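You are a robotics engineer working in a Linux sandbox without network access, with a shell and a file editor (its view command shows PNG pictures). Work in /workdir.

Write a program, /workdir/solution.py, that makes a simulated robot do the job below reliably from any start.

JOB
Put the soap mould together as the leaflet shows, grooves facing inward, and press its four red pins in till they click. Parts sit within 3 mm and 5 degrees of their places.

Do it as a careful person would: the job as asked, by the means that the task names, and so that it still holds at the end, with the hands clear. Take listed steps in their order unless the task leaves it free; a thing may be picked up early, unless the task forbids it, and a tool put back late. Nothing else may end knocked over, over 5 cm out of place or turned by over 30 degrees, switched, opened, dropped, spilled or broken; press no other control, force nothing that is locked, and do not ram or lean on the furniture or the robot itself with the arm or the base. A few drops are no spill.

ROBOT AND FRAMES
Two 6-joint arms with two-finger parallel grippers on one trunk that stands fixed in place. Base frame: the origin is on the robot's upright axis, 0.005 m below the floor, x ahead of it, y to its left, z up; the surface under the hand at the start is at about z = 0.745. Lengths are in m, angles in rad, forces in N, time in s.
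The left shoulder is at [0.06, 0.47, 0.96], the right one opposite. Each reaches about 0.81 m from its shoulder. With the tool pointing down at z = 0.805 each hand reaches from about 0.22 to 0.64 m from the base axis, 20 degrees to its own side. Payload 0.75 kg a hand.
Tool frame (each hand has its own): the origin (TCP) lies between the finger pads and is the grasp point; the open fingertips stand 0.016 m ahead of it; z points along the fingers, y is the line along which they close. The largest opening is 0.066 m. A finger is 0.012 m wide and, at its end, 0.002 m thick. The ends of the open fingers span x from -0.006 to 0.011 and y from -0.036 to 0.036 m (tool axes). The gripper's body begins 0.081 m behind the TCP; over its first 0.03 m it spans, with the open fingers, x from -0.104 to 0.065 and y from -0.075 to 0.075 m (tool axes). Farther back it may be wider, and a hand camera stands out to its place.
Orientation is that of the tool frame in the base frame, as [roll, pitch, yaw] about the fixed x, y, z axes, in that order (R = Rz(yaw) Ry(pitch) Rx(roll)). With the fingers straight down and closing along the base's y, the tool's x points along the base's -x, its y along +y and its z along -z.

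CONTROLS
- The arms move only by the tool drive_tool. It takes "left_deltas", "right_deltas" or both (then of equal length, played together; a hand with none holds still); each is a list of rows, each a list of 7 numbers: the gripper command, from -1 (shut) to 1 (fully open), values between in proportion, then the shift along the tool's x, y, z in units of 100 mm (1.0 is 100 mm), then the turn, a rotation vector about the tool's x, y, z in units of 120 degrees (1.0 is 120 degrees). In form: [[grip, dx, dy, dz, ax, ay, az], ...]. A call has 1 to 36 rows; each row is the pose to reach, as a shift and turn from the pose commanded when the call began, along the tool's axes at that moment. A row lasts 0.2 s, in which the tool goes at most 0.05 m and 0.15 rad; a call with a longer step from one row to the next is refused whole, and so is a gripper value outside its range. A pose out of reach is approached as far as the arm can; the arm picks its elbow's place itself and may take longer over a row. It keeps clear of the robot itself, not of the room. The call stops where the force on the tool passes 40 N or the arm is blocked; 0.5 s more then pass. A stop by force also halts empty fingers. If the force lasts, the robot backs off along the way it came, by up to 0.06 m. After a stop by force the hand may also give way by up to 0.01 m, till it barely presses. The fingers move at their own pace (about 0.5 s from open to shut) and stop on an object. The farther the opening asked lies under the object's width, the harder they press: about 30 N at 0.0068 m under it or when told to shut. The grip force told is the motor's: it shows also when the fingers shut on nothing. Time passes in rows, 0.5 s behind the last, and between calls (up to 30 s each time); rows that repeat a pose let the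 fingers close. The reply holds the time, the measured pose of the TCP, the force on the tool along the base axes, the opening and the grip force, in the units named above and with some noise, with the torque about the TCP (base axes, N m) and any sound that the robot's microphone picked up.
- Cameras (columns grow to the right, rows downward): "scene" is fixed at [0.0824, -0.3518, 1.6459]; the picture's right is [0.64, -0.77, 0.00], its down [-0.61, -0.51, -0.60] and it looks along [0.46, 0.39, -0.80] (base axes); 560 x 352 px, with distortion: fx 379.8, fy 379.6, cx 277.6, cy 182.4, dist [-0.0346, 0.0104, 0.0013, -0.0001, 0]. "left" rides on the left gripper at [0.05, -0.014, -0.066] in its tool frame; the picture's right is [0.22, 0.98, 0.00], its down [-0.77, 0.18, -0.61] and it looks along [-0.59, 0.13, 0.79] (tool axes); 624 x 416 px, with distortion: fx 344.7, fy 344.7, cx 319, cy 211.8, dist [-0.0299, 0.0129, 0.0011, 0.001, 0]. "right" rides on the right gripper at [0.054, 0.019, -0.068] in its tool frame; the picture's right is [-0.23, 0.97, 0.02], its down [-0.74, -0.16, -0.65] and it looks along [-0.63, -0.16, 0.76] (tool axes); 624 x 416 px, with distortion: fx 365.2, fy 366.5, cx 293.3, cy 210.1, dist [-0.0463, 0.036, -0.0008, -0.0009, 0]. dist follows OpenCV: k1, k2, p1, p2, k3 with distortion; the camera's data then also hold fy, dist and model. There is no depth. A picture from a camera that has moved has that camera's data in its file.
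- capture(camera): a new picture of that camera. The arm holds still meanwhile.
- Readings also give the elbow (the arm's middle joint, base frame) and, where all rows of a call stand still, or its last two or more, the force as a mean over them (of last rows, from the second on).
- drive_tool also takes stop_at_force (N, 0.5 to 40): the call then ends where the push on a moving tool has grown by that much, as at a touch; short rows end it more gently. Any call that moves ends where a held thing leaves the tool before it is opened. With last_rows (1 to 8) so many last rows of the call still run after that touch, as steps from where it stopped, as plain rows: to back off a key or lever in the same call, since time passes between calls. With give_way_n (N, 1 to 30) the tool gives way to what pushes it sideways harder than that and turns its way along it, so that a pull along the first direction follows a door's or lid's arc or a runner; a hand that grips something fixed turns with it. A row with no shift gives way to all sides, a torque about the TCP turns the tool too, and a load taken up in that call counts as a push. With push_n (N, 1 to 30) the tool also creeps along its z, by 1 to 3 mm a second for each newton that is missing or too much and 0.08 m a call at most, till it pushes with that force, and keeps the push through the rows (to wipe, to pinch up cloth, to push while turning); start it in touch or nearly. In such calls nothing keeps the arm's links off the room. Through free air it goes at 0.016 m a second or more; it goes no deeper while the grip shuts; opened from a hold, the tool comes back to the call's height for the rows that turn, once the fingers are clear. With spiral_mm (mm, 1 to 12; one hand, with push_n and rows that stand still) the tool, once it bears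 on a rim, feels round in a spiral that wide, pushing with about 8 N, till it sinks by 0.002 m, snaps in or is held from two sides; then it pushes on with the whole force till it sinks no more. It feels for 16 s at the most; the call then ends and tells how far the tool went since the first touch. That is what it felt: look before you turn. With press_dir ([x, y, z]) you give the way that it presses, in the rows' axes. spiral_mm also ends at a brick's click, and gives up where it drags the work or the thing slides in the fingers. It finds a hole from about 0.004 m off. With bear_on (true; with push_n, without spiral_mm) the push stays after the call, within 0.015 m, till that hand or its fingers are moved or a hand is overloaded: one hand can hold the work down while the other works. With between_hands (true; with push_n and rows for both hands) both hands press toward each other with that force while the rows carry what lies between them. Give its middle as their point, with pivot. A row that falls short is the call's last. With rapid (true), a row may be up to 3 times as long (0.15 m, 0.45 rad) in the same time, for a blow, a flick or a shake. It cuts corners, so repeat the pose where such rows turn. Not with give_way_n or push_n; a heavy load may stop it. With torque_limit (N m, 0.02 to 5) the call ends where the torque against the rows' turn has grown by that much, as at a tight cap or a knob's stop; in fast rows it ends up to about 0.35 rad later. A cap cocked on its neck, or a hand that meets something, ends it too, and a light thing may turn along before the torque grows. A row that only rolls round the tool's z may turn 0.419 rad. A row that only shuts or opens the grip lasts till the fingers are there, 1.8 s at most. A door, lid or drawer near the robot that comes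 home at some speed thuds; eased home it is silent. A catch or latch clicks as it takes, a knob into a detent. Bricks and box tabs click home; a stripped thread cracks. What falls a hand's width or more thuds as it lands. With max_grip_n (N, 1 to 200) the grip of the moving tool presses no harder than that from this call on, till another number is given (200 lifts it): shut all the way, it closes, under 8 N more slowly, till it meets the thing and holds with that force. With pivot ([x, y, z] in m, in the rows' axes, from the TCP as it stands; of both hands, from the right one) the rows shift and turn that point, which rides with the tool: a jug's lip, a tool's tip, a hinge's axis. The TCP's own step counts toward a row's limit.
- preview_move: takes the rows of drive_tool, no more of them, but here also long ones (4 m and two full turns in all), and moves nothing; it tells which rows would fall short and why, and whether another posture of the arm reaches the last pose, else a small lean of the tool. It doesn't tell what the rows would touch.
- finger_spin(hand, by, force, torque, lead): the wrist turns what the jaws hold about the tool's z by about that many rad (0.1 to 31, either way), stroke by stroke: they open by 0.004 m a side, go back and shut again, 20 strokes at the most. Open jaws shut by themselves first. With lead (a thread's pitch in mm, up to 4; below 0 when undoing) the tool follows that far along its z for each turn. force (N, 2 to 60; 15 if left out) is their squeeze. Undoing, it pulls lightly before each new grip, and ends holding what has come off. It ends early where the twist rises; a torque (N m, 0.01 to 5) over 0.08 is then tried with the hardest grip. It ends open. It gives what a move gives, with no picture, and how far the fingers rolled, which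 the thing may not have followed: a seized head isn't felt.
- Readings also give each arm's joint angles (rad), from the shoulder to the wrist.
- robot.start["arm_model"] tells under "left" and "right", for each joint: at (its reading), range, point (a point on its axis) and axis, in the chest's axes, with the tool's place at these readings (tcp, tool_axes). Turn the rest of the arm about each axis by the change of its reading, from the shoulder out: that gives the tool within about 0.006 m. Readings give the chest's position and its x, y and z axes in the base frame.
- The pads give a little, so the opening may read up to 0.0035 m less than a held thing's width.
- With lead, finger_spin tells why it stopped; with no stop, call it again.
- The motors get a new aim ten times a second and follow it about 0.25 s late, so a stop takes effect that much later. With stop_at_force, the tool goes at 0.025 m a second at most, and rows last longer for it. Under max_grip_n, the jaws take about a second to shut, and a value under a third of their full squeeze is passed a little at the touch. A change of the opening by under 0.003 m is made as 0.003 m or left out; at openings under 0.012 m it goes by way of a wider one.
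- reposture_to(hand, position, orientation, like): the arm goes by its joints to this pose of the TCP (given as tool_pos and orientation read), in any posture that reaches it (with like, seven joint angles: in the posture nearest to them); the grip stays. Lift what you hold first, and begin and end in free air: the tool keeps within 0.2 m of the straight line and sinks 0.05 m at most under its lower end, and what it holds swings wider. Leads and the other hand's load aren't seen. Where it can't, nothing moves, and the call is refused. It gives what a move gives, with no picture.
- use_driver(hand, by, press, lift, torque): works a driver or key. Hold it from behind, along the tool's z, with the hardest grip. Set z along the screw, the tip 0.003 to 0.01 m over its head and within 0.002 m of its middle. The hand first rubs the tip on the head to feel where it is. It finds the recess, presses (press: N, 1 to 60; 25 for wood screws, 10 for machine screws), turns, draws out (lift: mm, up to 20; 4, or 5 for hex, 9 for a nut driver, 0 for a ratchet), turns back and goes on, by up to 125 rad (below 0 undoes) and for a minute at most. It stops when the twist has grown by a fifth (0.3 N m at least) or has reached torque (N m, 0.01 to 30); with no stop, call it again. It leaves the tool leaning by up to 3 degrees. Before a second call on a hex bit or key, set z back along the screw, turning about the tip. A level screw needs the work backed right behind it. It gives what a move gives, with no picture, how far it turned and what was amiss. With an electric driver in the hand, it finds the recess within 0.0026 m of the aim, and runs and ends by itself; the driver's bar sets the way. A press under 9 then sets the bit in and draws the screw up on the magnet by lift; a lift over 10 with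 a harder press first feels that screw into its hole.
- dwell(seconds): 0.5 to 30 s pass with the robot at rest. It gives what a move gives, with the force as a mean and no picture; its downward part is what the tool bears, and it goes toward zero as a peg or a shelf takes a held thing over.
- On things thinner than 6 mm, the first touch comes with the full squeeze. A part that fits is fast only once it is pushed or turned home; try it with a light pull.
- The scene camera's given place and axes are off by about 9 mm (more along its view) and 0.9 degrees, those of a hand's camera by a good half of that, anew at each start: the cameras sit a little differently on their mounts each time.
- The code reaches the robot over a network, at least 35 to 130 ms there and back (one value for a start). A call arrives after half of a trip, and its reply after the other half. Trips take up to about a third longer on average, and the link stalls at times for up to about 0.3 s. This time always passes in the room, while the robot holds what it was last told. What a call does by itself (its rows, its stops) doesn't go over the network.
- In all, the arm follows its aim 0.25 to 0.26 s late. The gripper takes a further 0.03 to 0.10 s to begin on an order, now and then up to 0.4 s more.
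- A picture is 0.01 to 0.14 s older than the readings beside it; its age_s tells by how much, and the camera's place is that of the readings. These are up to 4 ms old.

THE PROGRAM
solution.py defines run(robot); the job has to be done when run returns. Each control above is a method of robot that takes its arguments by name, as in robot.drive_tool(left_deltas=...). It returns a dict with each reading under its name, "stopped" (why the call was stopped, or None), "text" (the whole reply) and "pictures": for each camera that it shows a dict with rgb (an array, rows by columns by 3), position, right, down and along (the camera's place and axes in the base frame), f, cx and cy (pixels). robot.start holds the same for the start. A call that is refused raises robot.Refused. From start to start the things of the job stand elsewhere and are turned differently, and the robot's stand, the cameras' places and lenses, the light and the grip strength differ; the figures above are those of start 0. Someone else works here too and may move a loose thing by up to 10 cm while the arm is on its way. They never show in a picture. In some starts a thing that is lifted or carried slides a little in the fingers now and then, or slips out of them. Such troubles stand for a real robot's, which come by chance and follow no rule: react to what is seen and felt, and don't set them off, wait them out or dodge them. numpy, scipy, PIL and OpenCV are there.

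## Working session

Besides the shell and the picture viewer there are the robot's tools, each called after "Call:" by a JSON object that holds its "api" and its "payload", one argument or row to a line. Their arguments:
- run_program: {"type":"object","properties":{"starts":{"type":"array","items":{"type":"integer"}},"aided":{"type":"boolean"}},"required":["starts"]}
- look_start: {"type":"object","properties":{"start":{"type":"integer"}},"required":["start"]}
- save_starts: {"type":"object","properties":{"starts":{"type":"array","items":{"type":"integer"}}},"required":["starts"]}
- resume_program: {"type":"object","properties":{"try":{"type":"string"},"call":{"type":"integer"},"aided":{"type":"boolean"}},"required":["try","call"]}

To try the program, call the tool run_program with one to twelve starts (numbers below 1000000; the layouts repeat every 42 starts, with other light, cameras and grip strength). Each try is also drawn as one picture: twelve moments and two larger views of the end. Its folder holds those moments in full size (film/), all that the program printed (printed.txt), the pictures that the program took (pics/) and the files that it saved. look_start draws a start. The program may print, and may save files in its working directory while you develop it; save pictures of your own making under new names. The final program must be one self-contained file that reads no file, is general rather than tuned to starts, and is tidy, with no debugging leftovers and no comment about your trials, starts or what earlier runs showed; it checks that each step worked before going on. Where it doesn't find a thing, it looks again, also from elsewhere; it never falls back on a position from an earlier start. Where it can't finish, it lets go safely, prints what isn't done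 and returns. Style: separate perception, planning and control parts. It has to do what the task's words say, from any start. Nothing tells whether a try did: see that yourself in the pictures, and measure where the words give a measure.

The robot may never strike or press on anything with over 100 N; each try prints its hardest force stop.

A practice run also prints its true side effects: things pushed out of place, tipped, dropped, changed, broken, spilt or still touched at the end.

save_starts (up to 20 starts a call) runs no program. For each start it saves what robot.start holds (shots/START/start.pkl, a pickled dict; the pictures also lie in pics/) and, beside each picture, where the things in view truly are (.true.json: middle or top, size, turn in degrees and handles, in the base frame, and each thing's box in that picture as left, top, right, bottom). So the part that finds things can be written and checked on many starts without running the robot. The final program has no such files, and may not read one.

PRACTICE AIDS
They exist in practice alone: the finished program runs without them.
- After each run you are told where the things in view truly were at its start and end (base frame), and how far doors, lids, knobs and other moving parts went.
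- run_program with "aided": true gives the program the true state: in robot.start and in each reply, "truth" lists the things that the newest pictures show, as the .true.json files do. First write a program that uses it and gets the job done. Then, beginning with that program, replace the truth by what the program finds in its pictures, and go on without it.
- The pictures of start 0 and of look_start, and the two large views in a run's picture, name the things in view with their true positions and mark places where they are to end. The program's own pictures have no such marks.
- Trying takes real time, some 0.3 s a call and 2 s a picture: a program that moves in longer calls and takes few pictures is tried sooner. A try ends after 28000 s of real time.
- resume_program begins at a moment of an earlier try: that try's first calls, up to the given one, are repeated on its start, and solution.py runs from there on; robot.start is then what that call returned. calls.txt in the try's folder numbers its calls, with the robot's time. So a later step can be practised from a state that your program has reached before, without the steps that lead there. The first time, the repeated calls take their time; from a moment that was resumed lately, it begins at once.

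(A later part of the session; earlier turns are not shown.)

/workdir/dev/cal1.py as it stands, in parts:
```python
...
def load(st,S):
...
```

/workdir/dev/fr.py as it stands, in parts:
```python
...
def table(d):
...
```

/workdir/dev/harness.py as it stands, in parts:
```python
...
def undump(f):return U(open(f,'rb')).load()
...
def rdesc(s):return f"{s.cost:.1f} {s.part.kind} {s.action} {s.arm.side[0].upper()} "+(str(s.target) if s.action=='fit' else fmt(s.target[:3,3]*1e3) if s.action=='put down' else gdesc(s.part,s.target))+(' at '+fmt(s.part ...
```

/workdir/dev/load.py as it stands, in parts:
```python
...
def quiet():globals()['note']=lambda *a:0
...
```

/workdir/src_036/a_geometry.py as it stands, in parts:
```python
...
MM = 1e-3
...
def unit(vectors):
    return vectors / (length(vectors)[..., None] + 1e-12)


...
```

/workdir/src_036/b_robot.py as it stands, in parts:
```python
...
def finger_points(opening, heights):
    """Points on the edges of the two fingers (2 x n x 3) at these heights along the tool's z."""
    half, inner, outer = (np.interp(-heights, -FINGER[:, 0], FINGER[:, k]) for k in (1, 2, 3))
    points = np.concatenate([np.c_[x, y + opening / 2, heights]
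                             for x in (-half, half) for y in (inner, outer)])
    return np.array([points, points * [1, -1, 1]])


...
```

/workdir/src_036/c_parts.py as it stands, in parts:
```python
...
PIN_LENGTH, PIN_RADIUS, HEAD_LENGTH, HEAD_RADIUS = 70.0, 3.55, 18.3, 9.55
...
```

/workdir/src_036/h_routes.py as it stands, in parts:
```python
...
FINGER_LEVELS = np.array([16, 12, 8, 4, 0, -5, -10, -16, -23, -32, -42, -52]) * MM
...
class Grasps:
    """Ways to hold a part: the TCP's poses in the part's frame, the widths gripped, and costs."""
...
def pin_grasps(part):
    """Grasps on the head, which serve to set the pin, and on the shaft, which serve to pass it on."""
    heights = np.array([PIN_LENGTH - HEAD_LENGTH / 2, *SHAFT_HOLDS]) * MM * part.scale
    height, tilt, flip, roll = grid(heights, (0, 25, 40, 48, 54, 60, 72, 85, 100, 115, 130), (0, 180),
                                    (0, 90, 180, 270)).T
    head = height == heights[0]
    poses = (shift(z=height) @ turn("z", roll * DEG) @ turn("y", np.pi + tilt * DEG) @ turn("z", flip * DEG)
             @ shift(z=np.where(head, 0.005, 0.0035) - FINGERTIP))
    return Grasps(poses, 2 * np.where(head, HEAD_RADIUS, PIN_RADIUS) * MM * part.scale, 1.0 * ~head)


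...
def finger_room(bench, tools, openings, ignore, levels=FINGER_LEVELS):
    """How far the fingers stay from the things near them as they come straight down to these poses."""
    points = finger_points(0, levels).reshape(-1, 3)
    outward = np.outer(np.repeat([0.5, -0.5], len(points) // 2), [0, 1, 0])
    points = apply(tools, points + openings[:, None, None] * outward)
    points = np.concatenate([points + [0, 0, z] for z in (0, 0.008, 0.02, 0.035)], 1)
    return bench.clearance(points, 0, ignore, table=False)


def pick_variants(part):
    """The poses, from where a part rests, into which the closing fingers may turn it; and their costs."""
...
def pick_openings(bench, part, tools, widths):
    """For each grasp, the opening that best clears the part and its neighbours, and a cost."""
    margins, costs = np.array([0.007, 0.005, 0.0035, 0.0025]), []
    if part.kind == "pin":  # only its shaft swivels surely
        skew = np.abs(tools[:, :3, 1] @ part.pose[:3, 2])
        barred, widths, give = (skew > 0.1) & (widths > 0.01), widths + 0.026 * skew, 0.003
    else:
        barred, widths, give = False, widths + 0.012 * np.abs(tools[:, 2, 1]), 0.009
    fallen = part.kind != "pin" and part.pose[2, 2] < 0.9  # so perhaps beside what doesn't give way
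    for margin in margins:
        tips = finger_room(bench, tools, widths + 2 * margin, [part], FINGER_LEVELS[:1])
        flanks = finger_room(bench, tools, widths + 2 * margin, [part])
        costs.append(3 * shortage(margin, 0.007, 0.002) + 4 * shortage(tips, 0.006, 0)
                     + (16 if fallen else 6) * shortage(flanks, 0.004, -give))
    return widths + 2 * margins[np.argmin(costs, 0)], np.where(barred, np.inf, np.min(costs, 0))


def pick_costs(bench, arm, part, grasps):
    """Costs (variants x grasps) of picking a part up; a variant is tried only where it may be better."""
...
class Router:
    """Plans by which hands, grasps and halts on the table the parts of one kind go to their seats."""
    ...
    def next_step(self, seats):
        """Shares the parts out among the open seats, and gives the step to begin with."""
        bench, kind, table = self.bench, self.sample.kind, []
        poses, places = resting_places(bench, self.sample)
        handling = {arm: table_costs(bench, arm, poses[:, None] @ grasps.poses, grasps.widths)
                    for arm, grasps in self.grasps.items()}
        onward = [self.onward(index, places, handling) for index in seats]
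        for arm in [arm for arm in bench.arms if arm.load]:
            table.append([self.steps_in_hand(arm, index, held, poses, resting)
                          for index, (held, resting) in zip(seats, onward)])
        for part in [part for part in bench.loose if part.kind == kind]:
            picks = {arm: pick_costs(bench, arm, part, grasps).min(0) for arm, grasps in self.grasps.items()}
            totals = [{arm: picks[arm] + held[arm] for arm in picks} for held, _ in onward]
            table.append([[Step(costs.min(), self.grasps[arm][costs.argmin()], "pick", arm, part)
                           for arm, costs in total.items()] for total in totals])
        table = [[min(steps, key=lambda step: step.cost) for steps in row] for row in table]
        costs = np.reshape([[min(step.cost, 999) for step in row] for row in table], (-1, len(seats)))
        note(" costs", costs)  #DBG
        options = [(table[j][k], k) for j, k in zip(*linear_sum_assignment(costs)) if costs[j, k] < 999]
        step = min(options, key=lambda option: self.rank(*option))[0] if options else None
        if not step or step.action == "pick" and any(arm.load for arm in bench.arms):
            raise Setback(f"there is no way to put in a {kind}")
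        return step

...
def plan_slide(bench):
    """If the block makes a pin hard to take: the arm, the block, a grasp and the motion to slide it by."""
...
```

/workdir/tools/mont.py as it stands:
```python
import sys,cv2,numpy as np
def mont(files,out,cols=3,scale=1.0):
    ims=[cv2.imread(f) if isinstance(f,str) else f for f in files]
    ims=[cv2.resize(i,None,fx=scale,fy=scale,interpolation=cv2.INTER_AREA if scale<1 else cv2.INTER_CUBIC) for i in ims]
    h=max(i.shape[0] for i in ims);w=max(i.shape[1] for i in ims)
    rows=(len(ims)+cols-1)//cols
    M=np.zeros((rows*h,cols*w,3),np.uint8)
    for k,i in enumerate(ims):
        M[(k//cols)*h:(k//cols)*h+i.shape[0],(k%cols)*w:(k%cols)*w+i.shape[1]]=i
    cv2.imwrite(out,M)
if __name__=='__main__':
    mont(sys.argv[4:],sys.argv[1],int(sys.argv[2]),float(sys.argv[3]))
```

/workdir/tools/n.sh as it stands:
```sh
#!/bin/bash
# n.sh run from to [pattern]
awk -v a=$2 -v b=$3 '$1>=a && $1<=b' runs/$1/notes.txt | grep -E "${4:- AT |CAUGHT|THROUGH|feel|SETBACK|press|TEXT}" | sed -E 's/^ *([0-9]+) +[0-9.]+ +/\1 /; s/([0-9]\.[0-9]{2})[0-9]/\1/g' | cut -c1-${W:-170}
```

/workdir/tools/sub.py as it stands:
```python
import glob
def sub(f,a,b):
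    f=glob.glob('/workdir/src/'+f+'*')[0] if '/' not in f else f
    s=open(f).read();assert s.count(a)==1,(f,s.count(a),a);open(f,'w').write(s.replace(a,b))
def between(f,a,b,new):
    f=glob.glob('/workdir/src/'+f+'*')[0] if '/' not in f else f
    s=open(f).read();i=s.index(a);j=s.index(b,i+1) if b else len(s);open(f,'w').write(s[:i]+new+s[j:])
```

```bash
cd /workdir && W=190 tools/n.sh 036_start24 1 2000 'ROUTE|SETBACK|block slide|STOCK' | sed -n 1,60p; ls runs/036_start24 | head -80 | tr '\n' ' '; cat dev/met.py; cat dev/load.py; grep -n "def finger_points" -B8 -A12 src/b_*.py; grep -n "def whim" -A6 src/c_*.py
```

```text
79 STOCK 18 []
79 ROUTE 11.1 long wall pick L x98 z22 t41d at [620.0 439.0]
87 ROUTE 5.4 long wall fit L 0
113 SETBACK the long wall does not sit in its place
143 STOCK 18 []
143 ROUTE 16.5 long wall pick L x98 z22 t35u at [617.7 48.9]
152 ROUTE 5.5 long wall fit L 0
191 ROUTE 0.3 long wall pick L x-14 z22 t-15d at [619.8 226.8]
201 ROUTE 0.0 long wall fit L 1
236 ROUTE 0.2 short wall pick L x0 z22 t15d at [546.4 314.4]
244 ROUTE 0.0 short wall fit L 1
295 ROUTE 10.6 short wall pick L x-14 z22 t-27d at [704.7 342.9]
304 ROUTE 10.1 short wall put down L [459.9 399.5 775.1]
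314 ROUTE 5.6 short wall pick L x28 z22 t35d at [460.0 420.0]
322 ROUTE 4.8 short wall hand over L x-28 z22 t-27u
333 ROUTE 0.1 short wall fit R 0
390 block slide [0.0 0.0 99.0 0.0] 98.70 [-20.0 0.0 0.0]
401 ROUTE 1.0 pin pick R h60 a60d at [380.2 -115.4]
409 ROUTE 0.9 pin fit R 1
465 ROUTE 1.1 pin pick R h59 a54u at [326.6 -84.8]
471 SETBACK the right hand met something
502 STOCK 18 []
502 ROUTE 1.2 pin pick R h59 a48u at [326.3 -85.4]
509 SETBACK the right hand met something
540 STOCK 18 []
540 block slide [0.0 0.0 0.7] 0.44 [-5.0 -10.0 0.0]
551 block slide [0.0 0.0 0.3] 0.00 [0.0 0.0 0.0]
551 ROUTE 1.4 pin pick L h59 a48u at [367.6 196.5]
562 ROUTE 0.3 pin fit L 2
615 ROUTE 1.8 pin pick R h60 a60u at [326.6 -85.2]
625 ROUTE 0.5 pin fit R 3
680 ROUTE 4.8 pin pick L h60 a60u at [386.6 -1.9]
688 SETBACK the left hand met something
719 STOCK 18 []
719 ROUTE 5.0 pin pick L h60 a60u at [384.4 -1.9]
727 SETBACK the left hand met something
758 STOCK 18 []
758 block slide [0.3] 0.00 [10.0 30.0 0.0]
758 ROUTE 4.9 pin pick L h60 a60u at [384.6 -2.2]
765 SETBACK the left hand met something
796 STOCK 18 []
796 block slide [0.3] 0.00 [10.0 30.0 0.0]
796 ROUTE 8.6 pin pick L h32 a72u at [384.4 -1.7]
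807 ROUTE 5.3 pin put down L [490.5 378.3 758.2]
817 ROUTE 0.6 pin pick L h60 a60u at [490.9 377.8]
826 ROUTE 0.5 pin fit L 0
880 ROUTE 8.0 long divider pick R x0 z17 t15u at [553.7 -207.9]
890 ROUTE 7.7 long divider hand over R x-56 z17 t-35d
903 ROUTE 1.8 long divider fit L 0
969 ROUTE 2.7 long divider pick R x56 z17 t35d at [532.7 -228.7]
979 ROUTE 1.0 long divider fit R 1
1017 ROUTE 5.9 short divider pick R x56 z17 t27u at [491.5 -270.9]
1025 ROUTE 4.7 short divider hand over R x-42 z17 t-15u
1038 ROUTE 0.1 short divider fit L 0
1115 ROUTE 5.9 short divider pick R x56 z17 t27u at [512.3 -249.5]
1125 ROUTE 4.7 short divider hand over R x-42 z17 t-15u
1138 ROUTE 0.1 short divider fit L 1
1189 ROUTE 6.4 short divider pick R x-28 z17 t-15u at [470.6 -291.0]
1198 ROUTE 5.9 short divider hand over R x42 z24 t27d
1209 ROUTE 0.1 short divider fit L 2
calls.txt ck_0053_step0.pkl ck_0079_step0.pkl ck_0087_step0.pkl ck_0091_over.pkl ck_0113_setback.pkl ck_0143_step0.pkl ck_0152_step0.pkl ck_0156_over.pkl ck_0191_step1.pkl ck_0201_step1.pkl ck_0206_over.pkl ck_0236_step2.pkl ck_0244_step2.pkl ck_0248_over.pkl ck_0281_step2.pkl ck_0295_step3.pkl ck_0304_step3.pkl ck_0314_step3.pkl ck_0322_step3.pkl ck_0333_step3.pkl ck_0339_over.pkl ck_0373_step3.pkl ck_0390_step4.pkl ck_0401_step4.pkl ck_0409_step4.pkl ck_0413_over.pkl ck_0441_step4.pkl ck_0465_step5.pkl ck_0471_setback.pkl ck_0502_step5.pkl ck_0509_setback.pkl ck_0540_step5.pkl ck_0551_step5.pkl ck_0562_step5.pkl ck_0566_over.pkl ck_0589_step5.pkl ck_0615_step6.pkl ck_0625_step6.pkl ck_0629_over.pkl ck_0660_step6.pkl ck_0680_step7.pkl ck_0688_setback.pkl ck_0719_step7.pkl ck_0727_setback.pkl ck_0758_step7.pkl ck_0765_setback.pkl ck_0796_step7.pkl ck_0807_step7.pkl ck_0817_step7.pkl ck_0826_step7.pkl ck_0831_over.pkl ck_0858_step7.pkl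 ck_0880_step8.pkl ck_0890_step8.pkl ck_0903_step8.pkl ck_0908_over.pkl ck_0969_step9.pkl ck_0979_step9.pkl ck_0984_over.pkl ck_1017_step10.pkl ck_1025_step10.pkl ck_1038_step10.pkl ck_1043_over.pkl ck_1115_step11.pkl ck_1125_step11.pkl ck_1138_step11.pkl ck_1142_over.pkl ck_1189_step12.pkl ck_1198_step12.pkl ck_1209_step12.pkl ck_1213_over.pkl ck_1259_step13.pkl ck_1271_step13.pkl ck_1276_over.pkl ck_1326_step14.pkl ck_1334_step14.pkl film film.png k_0052_calibrated.pkl # met.py run:call:side ... : what the hand was near at a setback
exec(open('/workdir/dev/load.py').read())
quiet()
for a in sys.argv[1:]:
    d,call,side=a.split(':');call=int(call)
    B=undump(glob.glob(f'runs/{d}/ck_{call:04d}*')[0]).bench;arm=B.arms[side=='R']
    for c,n,kw,r in records('runs/'+d):
        if call-1<=c<=call and n!='capture':
            arm.joints=read_joints(r,arm.side);op=r[arm.side+'_opening'];T=arm.tool()
            pts=apply(T,finger_points(op,FINGER_LEVELS).reshape(-1,3));C,R=arm.balls()
            print(d,c,'op',op,'tip %.1f'%((lowest_tip(T,op)-B.table)/MM),T[:3,2],r[arm.side+'_ft_force'],[(p.kind,round(float(p.distance(pts).min()/MM),1)) for p in B.parts if p.distance(pts).min()<0.012],'body',[(p.kind,round(float((p.distance(C[12:])-R[12:]).min()/MM),1)) for p in B.parts if (p.distance(C[12:])-R[12:]).min()<0.015])
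import sys,pickle,glob,time,os;sys.path[:0]=['/workdir/dev','/workdir/tools']
from mont import mont
for _f in sorted(glob.glob('/workdir/src/[a-z]_*.py')):exec(compile(open(_f).read(),_f,'exec'))
np.set_printoptions(linewidth=200,suppress=True,precision=2)
import harness
from harness import note,draw,checkpoint,keep,undump,dump,records
harness.G=globals()
NAMES={'long mould wall':'long wall','short mould wall':'short wall','long divider':'long divider','short divider':'short divider','locking pin':'pin','pin block':'block','divider holder':'holder','mould base':'base','soap mould leaflet':'leaflet'}
SHAPES["guard"]=Shape().add_solid((1000,200,260),"white")
def truth_of(d,upto=1e9):
    T={}
    for c,n,kw,r in records(d):
        if c>upto:break
        for t in r.get('truth') or []:
            if not any(k[0]==t['name'] and length(np.subtract(k[1],t['centre']))<.004 for k in T):T[(t['name'],tuple(t['centre']))]=t
    return list(T.values())
def true_parts(d,base):
    T=truth_of(d);b=[t for t in T if t['name']=='mould base'][0]
    f=lambda t:shift(*t['centre'][:2],t['foot_top_z'][0])@turn('z',t['yaw']*DEG)
    M=base.pose@inverse(f(b));out=[]
    for t in T:
        p=Part(NAMES[t['name']],M@f(t),base.scale);p.t=t;p.c=apply(M,t['centre']);out.append(p)
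    return out
def surveys():
    for f in sorted(glob.glob('/workdir/runs/0*_*/ck_*survey.pkl')):
        j=undump(f)
        if len(j.cal)>10:yield os.path.dirname(f),j
class Friction:pass
Part.checked=False
def plan_pic(j,views,area=None,step=0.001,parts=None):
    b=j.bench;area=WORKSPACE if area is None else area
    top=TopView(b.table+0.015,step,area);im=np.uint8(top.blend(views,lambda v:v.rgb.astype(np.float32)))[:,:,::-1].copy()
    for p in parts or b.parts:
        for box in (p.shape.boxes if p.kind=='pin' else [(p.shape.low,p.shape.high)]):
            c=apply(p.pose,grid(*zip(*box))*p.scale)[:,:2]
            cv2.polylines(im,[cv2.convexHull(np.int32((c-area[0])/step))],True,(255,0,255))
    return np.ascontiguousarray(im.swapaxes(0,1)[::-1,::-1])
Bench.setbacks=0;Bench.dice=np.random.default_rng(0)
def quiet():globals()['note']=lambda *a:0
Bench.fence=np.array([0.2,-0.98,0]),0.62
Arm.failures=0
Bench.homes={}
Part.pushes=0
Arm.tint=0
Part.askew=False
52-                     np.arctan2(rest[..., 2, 1], -rest[..., 2, 0])], -1)
53-
54-
55-def joint_margin(joints):
56-    """How far the tightest joint lies inside its working range."""
57-    return np.minimum(joints - JOINT_LOW, JOINT_HIGH - joints).min(-1)
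58-
59-
60:def finger_points(opening, heights):
61-    """Points on the edges of the two fingers (2 x n x 3) at these heights along the tool's z."""
62-    half, inner, outer = (np.interp(-heights, -FINGER[:, 0], FINGER[:, k]) for k in (1, 2, 3))
63-    points = np.concatenate([np.c_[x, y + opening / 2, heights]
64-                             for x in (-half, half) for y in (inner, outer)])
65-    return np.array([points, points * [1, -1, 1]])
66-
67-
68-class Arm:
69-    """What is known of one arm: its calibration and its present posture."""
70-
71-    def __init__(self, side, eye, picture):
72-        self.side, self.nominal_eye = side, eye
299:    def whim(self, count):
300-        """Random costs, growing with the setbacks in a row, so that a plan that failed isn't repeated."""
301-        return self.setbacks * self.dice.random(count)
302-
303-    def inset(self, point):
304-        """How far a point lies inside the table's outline."""
305-        return cv2.pointPolygonTest(self.outline, (float(point[0]), float(point[1])), True)
```

```bash
cd /workdir && export OPENBLAS_NUM_THREADS=1 && python dev/met.py 036_start24:471:R 036_start24:509:R 036_start24:688:L 036_start24:727:L 036_start24:765:L 2>&1 | cut -c1-220; grep -n "^FINGER " -A8 src/b_*.py; cat > tmp/t1.py <<'E'
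exec(open('/workdir/dev/load.py').read())
quiet()
for a in sys.argv[1:]:
    d,call=a.split(':')
    J=undump(glob.glob(f'runs/{d}/ck_{int(call):04d}*')[0]);B=J.bench
    kinds,idx=zip(*B.due_seats)
    t=time.time()
    pl=plan_slide(B) if kinds[0]=='pin' and not any(a.load for a in B.arms) else None
    s=Router(B,kinds[0]).next_step(idx)
    out=''
    if s.action=='pick':
        v=pick_variants(s.part)[0][pick_costs(B,s.arm,s.part,s.target[None]).argmin()]
        T=(s.part.pose@v@s.target.poses)[None];op=pick_openings(B,s.part,T,s.target.widths[None])[0]
        out='tips %.1f flanks %.1f op %.1f'%(finger_room(B,T,op,[s.part],FINGER_LEVELS[:1])[0]/MM,finger_room(B,T,op,[s.part])[0]/MM,op[0]/MM)
    print(a,'sb',B.setbacks,'slide' if pl else '',harness.rdesc(s),out,'%.1fs'%(time.time()-t))
E
python tmp/t1.py 036_start24:{465,502,615,680,719,758,796} 036_start26:1172
```

```text
036_start24 470 op 0.0298 tip 31.4 [ 0.32 -0.38 -0.87] [0.7, 0.2, 2.6] [] body []
036_start24 471 op 0.0291 tip 11.9 [ 0.33 -0.37 -0.87] [-4.6, -10.3, 13.6] [('block', -0.3), ('pin', -0.3)] body []
036_start24 508 op 0.0338 tip 32.2 [ 0.35 -0.46 -0.82] [0.3, -1.7, 3.2] [] body []
036_start24 509 op 0.0332 tip 11.9 [ 0.37 -0.45 -0.81] [-3.8, -10.4, 12.6] [('block', 0.9), ('pin', 2.3)] body []
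036_start24 687 op 0.027 tip 29.4 [ 0.01 -0.42 -0.91] [-1.1, -0.5, 1.9] [('pin', 11.1)] body []
036_start24 688 op 0.0264 tip 8.4 [ 0.01 -0.42 -0.91] [-5.4, 7.9, 11.5] [('base', 1.1), ('long wall', 3.9), ('block', 8.4), ('pin', 0.5)] body []
036_start24 726 op 0.027 tip 30.4 [-0.02 -0.4  -0.91] [-6.0, 6.5, 2.9] [('long wall', 10.8), ('pin', 11.7)] body []
036_start24 727 op 0.0264 tip 6.8 [-0.   -0.41 -0.91] [-4.0, 5.7, 10.7] [('base', 0.8), ('long wall', 4.1), ('block', 7.9), ('pin', 1.5)] body []
036_start24 764 op 0.027 tip 30.9 [-0.01 -0.41 -0.91] [-5.8, 7.0, 1.2] [] body []
036_start24 765 op 0.0264 tip 5.5 [-0.01 -0.42 -0.91] [-3.5, 3.1, 9.2] [('base', 1.6), ('long wall', 4.5), ('block', 6.6), ('pin', 2.1)] body []
20:FINGER = np.array([[16, 6, 0, 2.2], [0, 12, 1.2, 7.5], [-20, 20, 2.8, 14], [-42, 29, 4.5, 21],
21-                   [-55, 28, 5.5, 25], [-62, 20, 5.5, 25], [-73, 20, 5.5, 25]]) * MM
22-FINGER_BALLS = np.array([[0, 2, 10, 8], [0, 4, -1, 12], [0, 7, -15, 17], [-10, 11, -34, 18],
23-                         [10, 11, -34, 18], [0, 14, -58, 26]]) * MM
24-# Balls (x, y, z, radius) round the gripper's rail, its motor, the wrist and the spare camera.
25-HAND_BALLS = np.array(
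26-    [[x, y, -85, 19] for x in (-14, 12) for y in (-62, -37, -12, 12, 37, 62)]
27-    + [[-14, 0, -116, 32], [0, 0, -155, 42], [0, 0, -200, 40], [-55, 0, -125, 18]]
28-    + [[x, y, z, 17] for x, z in ((-103, -112), (-82, -121)) for y in (-11, 11)]) * MM
036_start24:465 sb 0  1.1 pin pick R h59 a54u at [326.6 -84.8] tips 22.6 flanks 3.3 op 29.6 6.1s
036_start24:502 sb 1  1.2 pin pick R h59 a48u at [326.3 -85.4] tips 26.9 flanks 3.9 op 33.6 5.3s
036_start24:615 sb 2  2.1 pin pick L h60 a60u at [326.6 -85.2] tips 20.6 flanks 2.5 op 29.6 5.7s
036_start24:680 sb 0  4.8 pin pick L h60 a60u at [386.6 -1.9] tips 4.4 flanks 0.0 op 26.6 3.8s
036_start24:719 sb 1  5.0 pin pick L h60 a60u at [384.4 -1.9] tips 5.4 flanks 0.0 op 26.6 3.9s
036_start24:758 sb 2  4.9 pin pick L h60 a60u at [384.6 -2.2] tips 5.1 flanks 0.1 op 26.6 5.2s
036_start24:796 sb 3  8.6 pin pick L h32 a72u at [384.4 -1.7] tips 13.5 flanks 4.3 op 21.3 5.0s
036_start26:1172 sb 0  11.2 short divider fit R 2  9.0s
```

```bash
cd /workdir && export OPENBLAS_NUM_THREADS=1 && cat > tmp/e.py <<'E'
exec(open('tools/sub.py').read())
sub('h_','''    points = finger_points(0, levels).reshape(-1, 3)
''','''    edges = finger_points(0, levels)
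    points = np.concatenate([edges, edges * [0.3, 1, 1]], 1).reshape(-1, 3)
''')
sub('h_','''    fallen = part.kind != "pin" and part.pose[2, 2] < 0.9  # so perhaps beside what doesn't give way
''','''    lying = part.pose[2, 2] < 0.9  # so perhaps beside what doesn't give way
    caution = (16 if lying else 6) * (1 + bench.setbacks / 2)
''')
sub('h_','(16 if fallen else 6) * shortage','caution * shortage')
sub('h_','''        options = [(table[j][k], k) for j, k in zip(*linear_sum_assignment(costs)) if costs[j, k] < 999]
''','''        weights = np.c_[[1.0 if row[0].action == "pick" else 1.3 for row in table]]
        options = [(table[j][k], k) for j, k in zip(*linear_sum_assignment(weights * costs))
                   if costs[j, k] < 999]
''')
sub('h_','''    return Grasps(poses, 2 * np.where(head, HEAD_RADIUS, PIN_RADIUS) * MM * part.scale, 1.0 * ~head)
''','''    end_on = poses[:, 2, :3] @ unit(np.array([0.05, 0, -0.075])) > 0.98  # to the hand's own camera
    return Grasps(poses, 2 * np.where(head, HEAD_RADIUS, PIN_RADIUS) * MM * part.scale, ~head + 0.6 * end_on)
''')
E
cat > tmp/list.txt <<E
$(for r in runs/036_start{20,22,24,26,28,30}; do for s in 0 2 4 6 8 10 12; do f=$(ls $r/ck_*_step$s.pkl | tail -n +$([ $s = 0 ] && echo 2 || echo 1) | head -1); b=$(basename $f); echo $(basename $r):${b:3:4}; done; done)
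E
(python tmp/t1.py $(cat tmp/list.txt) > tmp/before.txt 2>&1 &) ; sleep 8; python tmp/e.py && python tmp/t1.py 036_start24:{465,502,615,680,719,758,796} 036_start26:1172 && python tmp/t1.py $(cat tmp/list.txt) > tmp/after.txt 2>&1; paste -d'\n' tmp/before.txt tmp/after.txt | sed 's/036_start//; s/ at \[[^]]*\]//; s/sb 0//' | paste - - | awk -F'\t' '{split($2,a," "); sub(a[1],"",$2); print $1 " |" $2}' | sed 's/long /l/g; s/short /s/g; s/ pick//g; s/divider/d/g'
```

```text
036_start24:465 sb 0  1.2 pin pick R h59 a54u at [326.6 -84.8] tips 22.6 flanks 3.3 op 29.6 7.4s
036_start24:502 sb 1  1.4 pin pick L h60 a60d at [326.3 -85.4] tips 25.5 flanks 4.2 op 33.6 6.8s
036_start24:615 sb 2  2.8 pin pick L h60 a60u at [326.6 -85.2] tips 20.4 flanks 4.0 op 29.6 7.7s
036_start24:680 sb 0  6.0 pin pick L h32 a72u at [386.6 -1.9] tips 12.2 flanks 4.8 op 21.3 4.4s
036_start24:719 sb 1  6.8 pin pick L h32 a72d at [384.4 -1.9] tips 13.6 flanks 4.4 op 21.3 4.6s
036_start24:758 sb 2  7.7 pin pick L h21 a60u at [384.6 -2.2] tips 12.3 flanks 4.0 op 21.3 5.9s
036_start24:796 sb 3  9.2 pin pick L h32 a72u at [384.4 -1.7] tips 13.5 flanks 4.3 op 21.3 6.0s
036_start26:1172 sb 0  0.5 short divider fit R 3  9.5s
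20:0079   0.2 lwall L x14 z22 t15u tips 15.5 flanks 7.4 op 29.6 19.4s |   0.2 lwall L x14 z22 t15u tips 15.5 flanks 7.4 op 29.6 20.9s
20:0156   0.0 swall L x0 z22 t-0u tips 60.4 flanks 49.1 op 29.6 8.6s |   0.0 swall L x0 z22 t-0u tips 60.4 flanks 49.1 op 29.6 9.0s
20:0309   1.4 pin R h59 a54d tips 12.6 flanks 6.3 op 33.4 5.5s |   1.4 pin R h59 a54d tips 12.2 flanks 6.3 op 33.4 7.4s
20:0433   1.7 pin L h59 a60u tips 12.1 flanks 11.9 op 33.4 4.1s |   1.7 pin L h59 a60u tips 12.1 flanks 11.9 op 33.4 4.9s
20:0602   6.0 ld R x-56 z17 t-15u tips 7.9 flanks 7.9 op 17.1 14.3s |   6.0 ld R x-56 z17 t-15u tips 6.9 flanks 6.9 op 17.1 16.0s
20:0718   6.9 sd R x28 z17 t15u tips 4.6 flanks 4.6 op 17.1 9.7s |   6.9 sd R x28 z17 t15u tips 4.6 flanks 4.6 op 17.1 10.9s
20:0863   7.3 sd R x-42 z17 t-15d tips 4.0 flanks 4.0 op 17.1 9.5s |   7.3 sd R x-42 z17 t-15d tips 4.0 flanks 4.0 op 17.1 10.1s
22:0080   5.6 lwall L x28 z20 t15u tips 73.7 flanks 47.0 op 28.9 13.6s |   5.6 lwall L x28 z20 t15u tips 73.7 flanks 47.0 op 28.9 15.2s
22:0177   0.2 swall L x14 z20 t15u tips 416.4 flanks 373.2 op 28.9 8.8s |   0.2 swall L x14 z20 t15u tips 416.4 flanks 373.2 op 28.9 9.2s
22:0353  slide 1.3 pin L h57 a60d tips 67.6 flanks 44.6 op 32.5 7.0s |  slide 1.3 pin L h57 a60d tips 67.6 flanks 44.6 op 32.5 9.2s
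22:0496   4.9 pin L h59 a85d tips 55.8 flanks 35.0 op 32.5 4.3s |   4.9 pin L h59 a85d tips 55.8 flanks 35.0 op 32.5 5.4s
22:0655   0.0 ld R x0 z15 t-0d tips 5.6 flanks 5.6 op 16.9 15.4s |   0.0 ld R x0 z15 t-0d tips 5.6 flanks 5.6 op 16.9 15.8s
22:0811   0.0 sd R x0 z15 t-0d tips 5.5 flanks 5.5 op 17.0 8.0s |   0.0 sd R x0 z15 t-0d tips 5.5 flanks 5.5 op 17.0 8.9s
22:0916   0.1 sd R x0 z15 t-0d tips 5.5 flanks 5.5 op 17.0 7.3s |   0.1 sd R x0 z15 t-0d tips 5.5 flanks 5.5 op 17.0 7.7s
24:0079   11.1 lwall L x98 z22 t41d tips 344.6 flanks 279.6 op 29.7 17.9s |   11.1 lwall L x98 z22 t41d tips 344.6 flanks 279.6 op 29.7 16.7s
24:0236   0.2 swall L x0 z22 t15d tips 56.9 flanks 49.3 op 29.7 8.7s |   0.2 swall L x0 z22 t15d tips 56.9 flanks 49.3 op 29.7 8.6s
24:0390  slide 0.6 pin R h60 a60d tips 32.5 flanks 21.8 op 33.6 9.5s |  slide 0.6 pin R h60 a60d tips 32.5 flanks 19.4 op 33.6 11.5s
24:0615 sb 2  2.1 pin L h60 a60u tips 20.6 flanks 2.5 op 29.6 6.8s | sb 2  2.8 pin L h60 a60u tips 20.4 flanks 4.0 op 29.6 7.9s
24:0880 sb 3  9.3 ld R x56 z17 t-0d tips 6.6 flanks 6.6 op 17.1 15.3s | sb 3  9.3 ld R x56 z17 t-0d tips 6.6 flanks 6.6 op 17.1 15.4s
24:1017   5.9 sd R x56 z17 t27u tips 9.2 flanks 8.8 op 17.2 10.7s |   5.9 sd R x56 z17 t27u tips 8.9 flanks 8.3 op 17.2 10.5s
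24:1189   6.4 sd R x-28 z17 t-15u tips 4.8 flanks 4.8 op 17.1 9.4s |   6.4 sd R x-28 z17 t-15u tips 4.8 flanks 4.8 op 17.1 9.5s
26:0079   13.3 lwall L x0 z22 t-0d tips 23.6 flanks 15.7 op 29.7 14.2s |   13.3 lwall L x0 z22 t-0d tips 23.6 flanks 15.7 op 29.7 14.8s
26:0261   1.1 swall L x14 z22 t15u tips 395.8 flanks 66.9 op 29.7 7.6s |   1.1 swall L x14 z22 t15u tips 395.8 flanks 66.9 op 29.7 7.6s
26:0406   1.2 pin L h60 a60u tips 6.1 flanks 3.7 op 33.6 5.3s |   1.2 pin L h60 a60u tips 6.1 flanks 3.7 op 33.6 6.4s
26:0570   0.4 pin R h59 a48d tips 53.3 flanks 39.9 op 33.6 3.5s |   0.4 pin R h59 a48d tips 53.2 flanks 39.9 op 33.6 3.9s
26:1047 sb 2  9.8 ld R x-56 z24 t-41d tips 14.2 flanks 7.5 op 18.8 13.1s | sb 2  9.8 ld R x-56 z24 t-41d tips 13.7 flanks 7.5 op 18.8 13.0s
26:1164   1.9 sd R x-42 z17 t-15d tips 4.9 flanks 4.9 op 17.2 9.1s |   1.9 sd R x-42 z17 t-15d tips 4.9 flanks 4.9 op 17.2 9.0s
26:1456   8.0 sd R x70 z17 t-15d tips 16.4 flanks 15.6 op 17.2 8.1s |   8.0 sd R x70 z17 t-15d tips 16.4 flanks 15.6 op 17.2 8.2s
28:0080   5.5 lwall L x14 z20 t15u tips 14.6 flanks 5.3 op 28.9 13.2s |   5.5 lwall L x14 z20 t15u tips 14.6 flanks 5.3 op 28.9 14.7s
28:0239   0.0 swall L x0 z20 t-0u tips 75.7 flanks 65.2 op 28.9 8.5s |   0.0 swall L x0 z20 t-0u tips 75.7 flanks 65.2 op 28.9 9.1s
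28:0668   0.5 pin R h56 a48u tips 18.0 flanks 6.2 op 32.6 4.9s |   0.6 pin R h56 a48u tips 18.0 flanks 3.3 op 32.6 6.5s
28:0853   4.9 pin L h59 a85u tips 64.4 flanks 55.0 op 32.6 3.6s |   4.9 pin L h59 a85u tips 64.4 flanks 55.0 op 32.6 4.2s
28:1008   0.9 ld R x14 z15 t15u tips 3.9 flanks 3.9 op 17.0 15.2s |   0.9 ld R x14 z15 t15u tips 3.9 flanks 3.9 op 17.0 15.3s
28:1159   0.1 sd R x0 z15 t-0d tips 5.2 flanks 5.2 op 16.9 7.6s |   0.1 sd R x0 z15 t-0d tips 5.2 flanks 5.2 op 16.9 8.0s
28:1285   2.8 sd R x42 z22 t15u tips 10.4 flanks 10.4 op 17.0 7.2s |   2.8 sd R x42 z22 t15u tips 10.4 flanks 10.4 op 17.0 7.3s
30:0079   9.4 lwall L x0 z20 t15u tips 77.0 flanks 68.1 op 28.9 13.4s |   9.4 lwall L x0 z20 t15u tips 77.0 flanks 67.5 op 28.9 13.6s
30:0190   2.4 swall L x14 z20 t15u tips 83.0 flanks 82.8 op 28.9 8.6s |   2.4 swall L x14 z20 t15u tips 83.0 flanks 82.8 op 28.9 8.3s
30:0336   0.4 pin R h56 a48d tips 55.7 flanks 42.6 op 32.6 4.4s |   0.4 pin R h56 a48d tips 55.7 flanks 42.6 op 32.6 5.4s
30:0459   1.2 pin R h56 a54d tips 178.8 flanks 91.3 op 32.6 3.8s |   1.2 pin R h56 a54d tips 178.8 flanks 91.3 op 32.6 4.3s
30:0583   1.6 ld R x56 z15 t15u tips 8.2 flanks 7.5 op 17.0 15.4s |   1.6 ld R x56 z15 t15u tips 8.2 flanks 7.5 op 17.0 14.4s
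30:0712   0.5 sd R x0 z15 t-0u tips 5.4 flanks 5.4 op 17.0 7.7s |   0.5 sd R x0 z15 t-0u tips 5.4 flanks 5.4 op 17.0 7.4s
30:0832   1.3 sd R x42 z15 t15u tips 3.8 flanks 3.8 op 17.0 7.1s |   1.3 sd R x42 z15 t15u tips 3.8 flanks 3.8 op 17.0 6.6s
```

```bash
cd /workdir && for s in 23 24 26 28 29; do echo "== $s"; grep -B3 "SETBACK the long wall does not sit" runs/036_start$s/notes.txt | grep -E "PLACED|seated" | sed -E 's/^ *([0-9]+) +[0-9.]+ +/\1 /' | cut -c1-120;  W=150 tools/n.sh 036_start$s 1 330 'ROUTE.*long wall|draw|SETBACK'; done; W=150 tools/n.sh 036_start28 239 670 'ROUTE|SETBACK|COAX|CAUGHT|PLACED short'
```

```text
== 23
172 seated long wall 1 [66.6 55.5 62.7 55.3 55.5]
172 PLACED long wall 1 False [-0.5 -0.2 0.3 -0.5 -2.7 0.6 -0.5 -1.5 0.4]
79 draw 0.40
79 draw 0.40
79 draw 0.40
79 ROUTE 7.0 long wall pick L x56 z21 t15d at [554.9 252.8]
87 ROUTE 5.6 long wall hand over L x-42 z21 t-41u
98 ROUTE 0.2 long wall fit R 0
134 ROUTE 3.6 long wall pick L x-56 z21 t-35u at [516.7 107.7]
144 ROUTE 1.1 long wall fit L 1
172 SETBACK the long wall does not sit in its place
202 ROUTE 0.3 long wall pick R x0 z21 t-0u at [409.3 -75.9]
212 ROUTE 0.0 long wall fit R 1
== 24
113 seated long wall 0 [62.7 54.9 59.5 54.9 54.9]
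113 PLACED long wall 0 False [0.1 -1.2 -0.4 0.1 -2.8 -0.2 0.1 -2.0 -0.3]
79 draw 9.38
79 draw 9.38
79 draw 9.38
79 ROUTE 11.1 long wall pick L x98 z22 t41d at [620.0 439.0]
87 ROUTE 5.4 long wall fit L 0
113 SETBACK the long wall does not sit in its place
143 ROUTE 16.5 long wall pick L x98 z22 t35u at [617.7 48.9]
152 ROUTE 5.5 long wall fit L 0
191 ROUTE 0.3 long wall pick L x-14 z22 t-15d at [619.8 226.8]
201 ROUTE 0.0 long wall fit L 1
== 26
154 seated long wall 0 [69.2 61.0 58.4 60.4 60.3]
154 PLACED long wall 0 False [-2.9 0.8 0.2 -3.0 -7.1 0.1 -2.9 -3.2 0.1]
79 draw 9.15
79 draw 9.15
79 draw 9.15
79 ROUTE 13.3 long wall pick L x0 z22 t-0d at [529.3 237.7]
89 ROUTE 13.3 long wall hand over L x-98 z22 t-41d
102 ROUTE 5.0 long wall fit R 0
154 SETBACK the long wall does not sit in its place
180 ROUTE 13.7 long wall pick R x-112 z22 t-35d at [628.6 -10.1]
189 ROUTE 4.6 long wall fit R 0
222 ROUTE 0.9 long wall pick L x-42 z22 t-15d at [505.4 187.8]
232 ROUTE 0.3 long wall fit L 1
== 28
175 seated long wall 0 [66.9 62.9 63.0 63.2 63.0]
175 PLACED long wall 0 False [-1.1 0.2 0.3 -1.1 -2.7 0.1 -1.1 -0.9 0.2]
80 draw 0.76
80 draw 0.76
80 draw 0.76
80 ROUTE 5.5 long wall pick L x14 z20 t15u at [465.1 230.3]
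88 SETBACK the long wall slipped out of the left hand
118 ROUTE 11.2 long wall pick L x0 z20 t-63d flat at [469.3 248.8]
129 ROUTE 6.1 long wall hand over L x-42 z20 t-35u
140 ROUTE 0.2 long wall fit R 0
175 SETBACK the long wall does not sit in its place
205 ROUTE 0.1 long wall pick L x0 z20 t-15d at [519.8 187.2]
213 ROUTE 0.0 long wall fit L 1
== 29
135 seated long wall 0 [65.1 61.2 61.0 60.9 61.2]
135 PLACED long wall 0 False [-0.2 0.6 -0.3 -0.2 -4.1 -0.3 -0.2 -1.8 -0.3]
79 draw 0.41
79 draw 0.41
79 draw 0.41
79 ROUTE 5.7 long wall pick L x14 z22 t15u at [467.5 194.5]
88 ROUTE 5.4 long wall hand over L x-28 z22 t-41d
101 ROUTE 0.2 long wall fit R 0
135 SETBACK the long wall does not sit in its place
165 ROUTE 0.6 long wall pick R x-14 z22 t-27d at [524.2 -71.2]
177 ROUTE 0.1 long wall fit R 0
212 ROUTE 0.2 long wall pick L x-14 z22 t-15d at [527.3 115.2]
224 ROUTE 0.0 long wall fit L 1
239 ROUTE 0.0 short wall pick L x0 z20 t-0u at [526.8 387.1]
247 ROUTE 0.0 short wall fit L 1
293 PLACED short wall 1 False [5.0 0.8 20.5 5.0 2.0 20.3 5.0 1.4 20.4]
293 COAX [-6.3 2.4 -0.7 -0.3 6.3 -5.4 -1.1 0.1] short wall [-1.0 0.0 0.0] 6.36
297 PLACED short wall 1 False [4.3 1.4 20.7 4.3 2.1 20.5 4.3 1.8 20.6]
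307 PLACED short wall 1 False [-0.9 1.8 21.5 -1.4 2.0 7.4 1.7 2.2 14.4]
307 COAX [-1.6 2.2 -0.1 -0.6 1.0] long wall [0.0 1.0 0.0] 3.10
311 PLACED short wall 1 False [-0.7 1.3 21.2 -1.1 2.3 8.2 1.7 1.9 14.6]
321 PLACED short wall 1 False [0.1 1.6 5.5 0.1 2.5 5.7 0.0 1.2 5.6]
321 COAX [-0.0 2.3 -0.0 3.2] short wall [0.0 -1.0 0.0] 3.02
326 PLACED short wall 1 False [0.8 1.8 5.0 0.8 2.5 4.9 0.8 1.2 5.0]
336 PLACED short wall 1 False [0.9 -0.1 -1.6 0.7 -2.5 6.6 -0.9 -1.6 2.5]
336 COAX [0.6 -1.8] short wall [0.0 0.0 -1.0] 3
340 PLACED short wall 1 False [-0.1 1.0 0.1 -0.3 -8.5 0.6 -0.3 -3.6 0.4]
340 SETBACK the short wall does not sit in its place
401 ROUTE 0.2 long wall pick R x0 z20 t-0d at [349.5 -5.7]
412 ROUTE 0.0 long wall fit R 1
444 ROUTE 0.2 short wall pick L x0 z20 t15u at [473.6 293.1]
453 ROUTE 0.0 short wall fit L 1
477 CAUGHT short wall 1 41.80 [1.0 0.0] [1.0 1.0]
494 CAUGHT short wall 1 41.80 [1.0 0.0] [1.0 1.0]
513 CAUGHT short wall 1 41.80 [1.0 0.0] [1.0 1.0]
530 CAUGHT short wall 1 41.80 [1.0 0.0] [1.0 1.0]
549 CAUGHT short wall 1 41.80 [1.0 0.0] [1.0 1.0]
568 CAUGHT short wall 1 41.80 [1.0 0.0] [1.0 1.0]
583 CAUGHT short wall 1 41.80 [1.0 0.0] [1.0 1.0]
584 SETBACK the short wall does not go in
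589 PLACED short wall 1 True [0.3 -1.6 0.8 0.3 -0.2 0.4 0.4 -0.7 0.6]
589 ROUTE 10.0 short wall put down L [460.0 417.5 768.8]
599 ROUTE 5.5 short wall pick L x28 z20 t27u at [460.0 420.0]
607 ROUTE 4.9 short wall hand over L x-14 z20 t-35d
619 ROUTE 0.2 short wall fit R 0
657 PLACED short wall 0 False [-6.2 1.0 20.3 -6.2 3.0 20.6 -6.3 1.3 20.4]
657 COAX [-6.3 0.6 0.3 -1.3 6.3 -6.0 -1.2 0.2] short wall [1.0 0.0 0.0] 7.63
661 PLACED short wall 0 False [-6.7 0.7 21.4 -6.7 1.9 20.7 -6.5 1.4 21.0]
668 PLACED short wall 0 True [-0.4 -0.9 1.1 -0.4 -0.1 0.6 -0.3 1.0 0.8]
668 ROUTE 0.5 pin pick R h56 a48u at [330.1 -246.4]
```

```bash
cd /workdir && export OPENBLAS_NUM_THREADS=1; W=170 tools/n.sh 036_start28 336 445 'seated|PLACED|STOCK|mould|ROUTE|grip|SETBACK|THROUGH|CAUGHT|pushed|stock|wall' | head -70; cat dev/show.py; ls runs/036_start28 | grep -E "^k_0(3[3-9]|4[0-4])"
```

```text
336 seated short wall 1 [45.9 44.1 12.6 40.3 44.0 4.0 5.6 2.2 4.9 8.9 4.2 6.2 10.1 43.6 14.1 40.9 42.9]
336 follow long wall 1 0.67 [1.4 9.3 -0.0 0.1 -0.8 -7.8]
336 mould [0.2 0.1 0.6] [-0.4 0.0 -0.4 0.1] [0.9 -0.1 0.7 -2.5] [-7.4 0.1 -7.4 -2.3]
336 PLACED short wall 1 False [0.9 -0.1 -1.6 0.7 -2.5 6.6 -0.9 -1.6 2.5]
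336 COAX [0.6 -1.8] short wall [0.0 0.0 -1.0] 3
340 seated short wall 1 [64.9 56.8 2.1 6.9 46.3 2.3 5.7 4.1 2.0 7.3 4.3 2.6 8.7 23.3 2.0 11.7 57.5]
340 mould [0.2 -0.2 0.2] [-0.5 -0.1 -0.5 0.0] [-0.1 1.0 -0.3 -8.5] [-7.6 0.2 -7.6 -2.3]
340 PLACED short wall 1 False [-0.1 1.0 0.1 -0.3 -8.5 0.6 -0.3 -3.6 0.4]
340 SETBACK the short wall does not sit in its place
345 mould 0.71 [428.5 -20.6 731.6] -95.43
371 seated long wall 1 [57.9 28.3 31.3 28.5 31.9]
371 PLACED long wall 1 False [-7.6 0.3 0.8 -7.7 -1.8 0.7 -7.6 -1.1 0.8]
371 seated long wall 0 [63.9 59.7 59.9 59.8 59.9]
371 PLACED long wall 0 True [-0.6 0.1 0.4 -0.6 0.1 0.2 -0.5 -0.1 0.3]
371 seated long wall 1 [41.6 37.6 46.6 45.5 44.3]
371 PLACED long wall 1 False [-1.5 1.8 0.1 -1.5 -0.6 1.6 -1.7 -1.2 0.9]
371 guesses long wall [81.3 78.0 35.9 35.4 35.0 33.8 26.7 26.3 6.6 5.9]
371 guesses long wall [81.3 78.0 35.9 35.4 35.0 33.8 26.7 26.3 6.6 5.9]
371 guesses long wall [81.3 79.0 78.8 78.8 78.6 78.0 66.5 66.1 65.6 65.5 65.3 65.3]
371 guesses long wall [81.3 79.0 78.8 78.8 78.6 78.0 66.5 66.1 65.6 65.5 65.3 65.3]
371 STOCK 17 ['short wall']
401 seated long wall 0 [64.7 60.7 60.8 60.5 60.9]
401 PLACED long wall 0 True [-0.5 0.3 0.1 -0.5 0.2 0.4 -0.6 -0.0 0.2]
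401 seated long wall 1 [36.6 32.6 33.0 34.2 38.2]
401 guesses long wall [75.9 69.2 35.6 34.8 34.4 31.3 29.6 28.2 24.5]
401 guesses long wall [75.9 69.2 35.6 34.8 34.4 31.3 29.6 28.2 24.5]
401 guesses long wall [75.9 69.2 58.3 52.2 50.3 49.9 46.9 46.4 42.8 41.1 40.5 35.7]
401 guesses long wall [75.9 69.2 58.3 52.2 50.3 49.9 46.9 46.4 42.8 41.1 40.5 35.7]
401 STOCK 17 ['short wall']
401 ROUTE 0.2 long wall pick R x0 z20 t-0d at [349.5 -5.7]
403 follow long wall 1 0.58 [-0.9 -0.3 0.4 8.2 8.8 2.1]
405 follow long wall 1 0.63 [2.3 0.7 -1.6 -13.8 -41.9 -0.5]
411 grip 14.20 14.87 32.90
412 ROUTE 0.0 long wall fit R 1
416 mould [0.1 0.2 1.5] [0.1 0.0 0.1 0.2]
420 mould [-0.0 -0.5 0.6] [2.9 -0.1 2.9 -0.3]
426 mould [-0.1 -0.3 -0.1] [2.7 -0.2 2.7 -0.4]
434 mould [0.0 -0.3 -0.2] [2.7 -0.3 2.7 -0.4]
434 THROUGH long wall 1 3.90 [0.0 0.0] attempt 0
439 mould [-0.0 -0.1 -0.2] [2.7 -0.3 2.7 -0.4]
444 seated long wall 1 [67.2 63.2 63.1 62.7 63.2]
444 mould [-0.0 0.1 -0.3] [2.6 -0.2 2.6 -0.4] [0.1 -1.4 0.1 0.2]
444 PLACED long wall 1 True [0.1 -1.4 -0.3 0.1 0.2 0.6 -0.0 -0.6 0.1]
444 ROUTE 0.2 short wall pick L x0 z20 t15u at [473.6 293.1]
"""show.py run call... [raw] : draws kept views"""
from load import *
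d=sys.argv[1];ims=[]
zoom=int(os.environ.get('Z',1))
for c in sys.argv[2:]:
    if not c.isdigit():continue
    f=glob.glob(f'{d}/k_{int(c):04d}_*')[0];views,part,parts=undump(f)[:3]
    for v in views:
        im=draw(v,[] if 'raw' in sys.argv else parts if 'all' in sys.argv else [part],parts,zoom)
        if zoom>1:
            u,w=(v.project(part.middle)[0]*zoom).astype(int);u=np.clip(u-312,0,im.shape[1]-624);w=np.clip(w-208,0,im.shape[0]-416);im=im[w:w+416,u:u+624]
        ims.append(im)
mont(ims,'/workdir/tmp/a.png',2,1.0)
k_0336_placed.pkl
k_0340_placed.pkl
k_0371_stock.pkl
k_0401_stock.pkl
k_0403_part.pkl
k_0405_part.pkl
k_0416_watch.pkl
k_0420_watch.pkl
k_0426_watch.pkl
k_0434_watch.pkl
k_0439_watch.pkl
k_0444_placed.pkl
k_0446_part.pkl
k_0448_part.pkl
```

```bash
cd /workdir && export OPENBLAS_NUM_THREADS=1; cd dev && python show.py ../runs/036_start28 340 403 405 416 444 all
```

```text
(no output)
```

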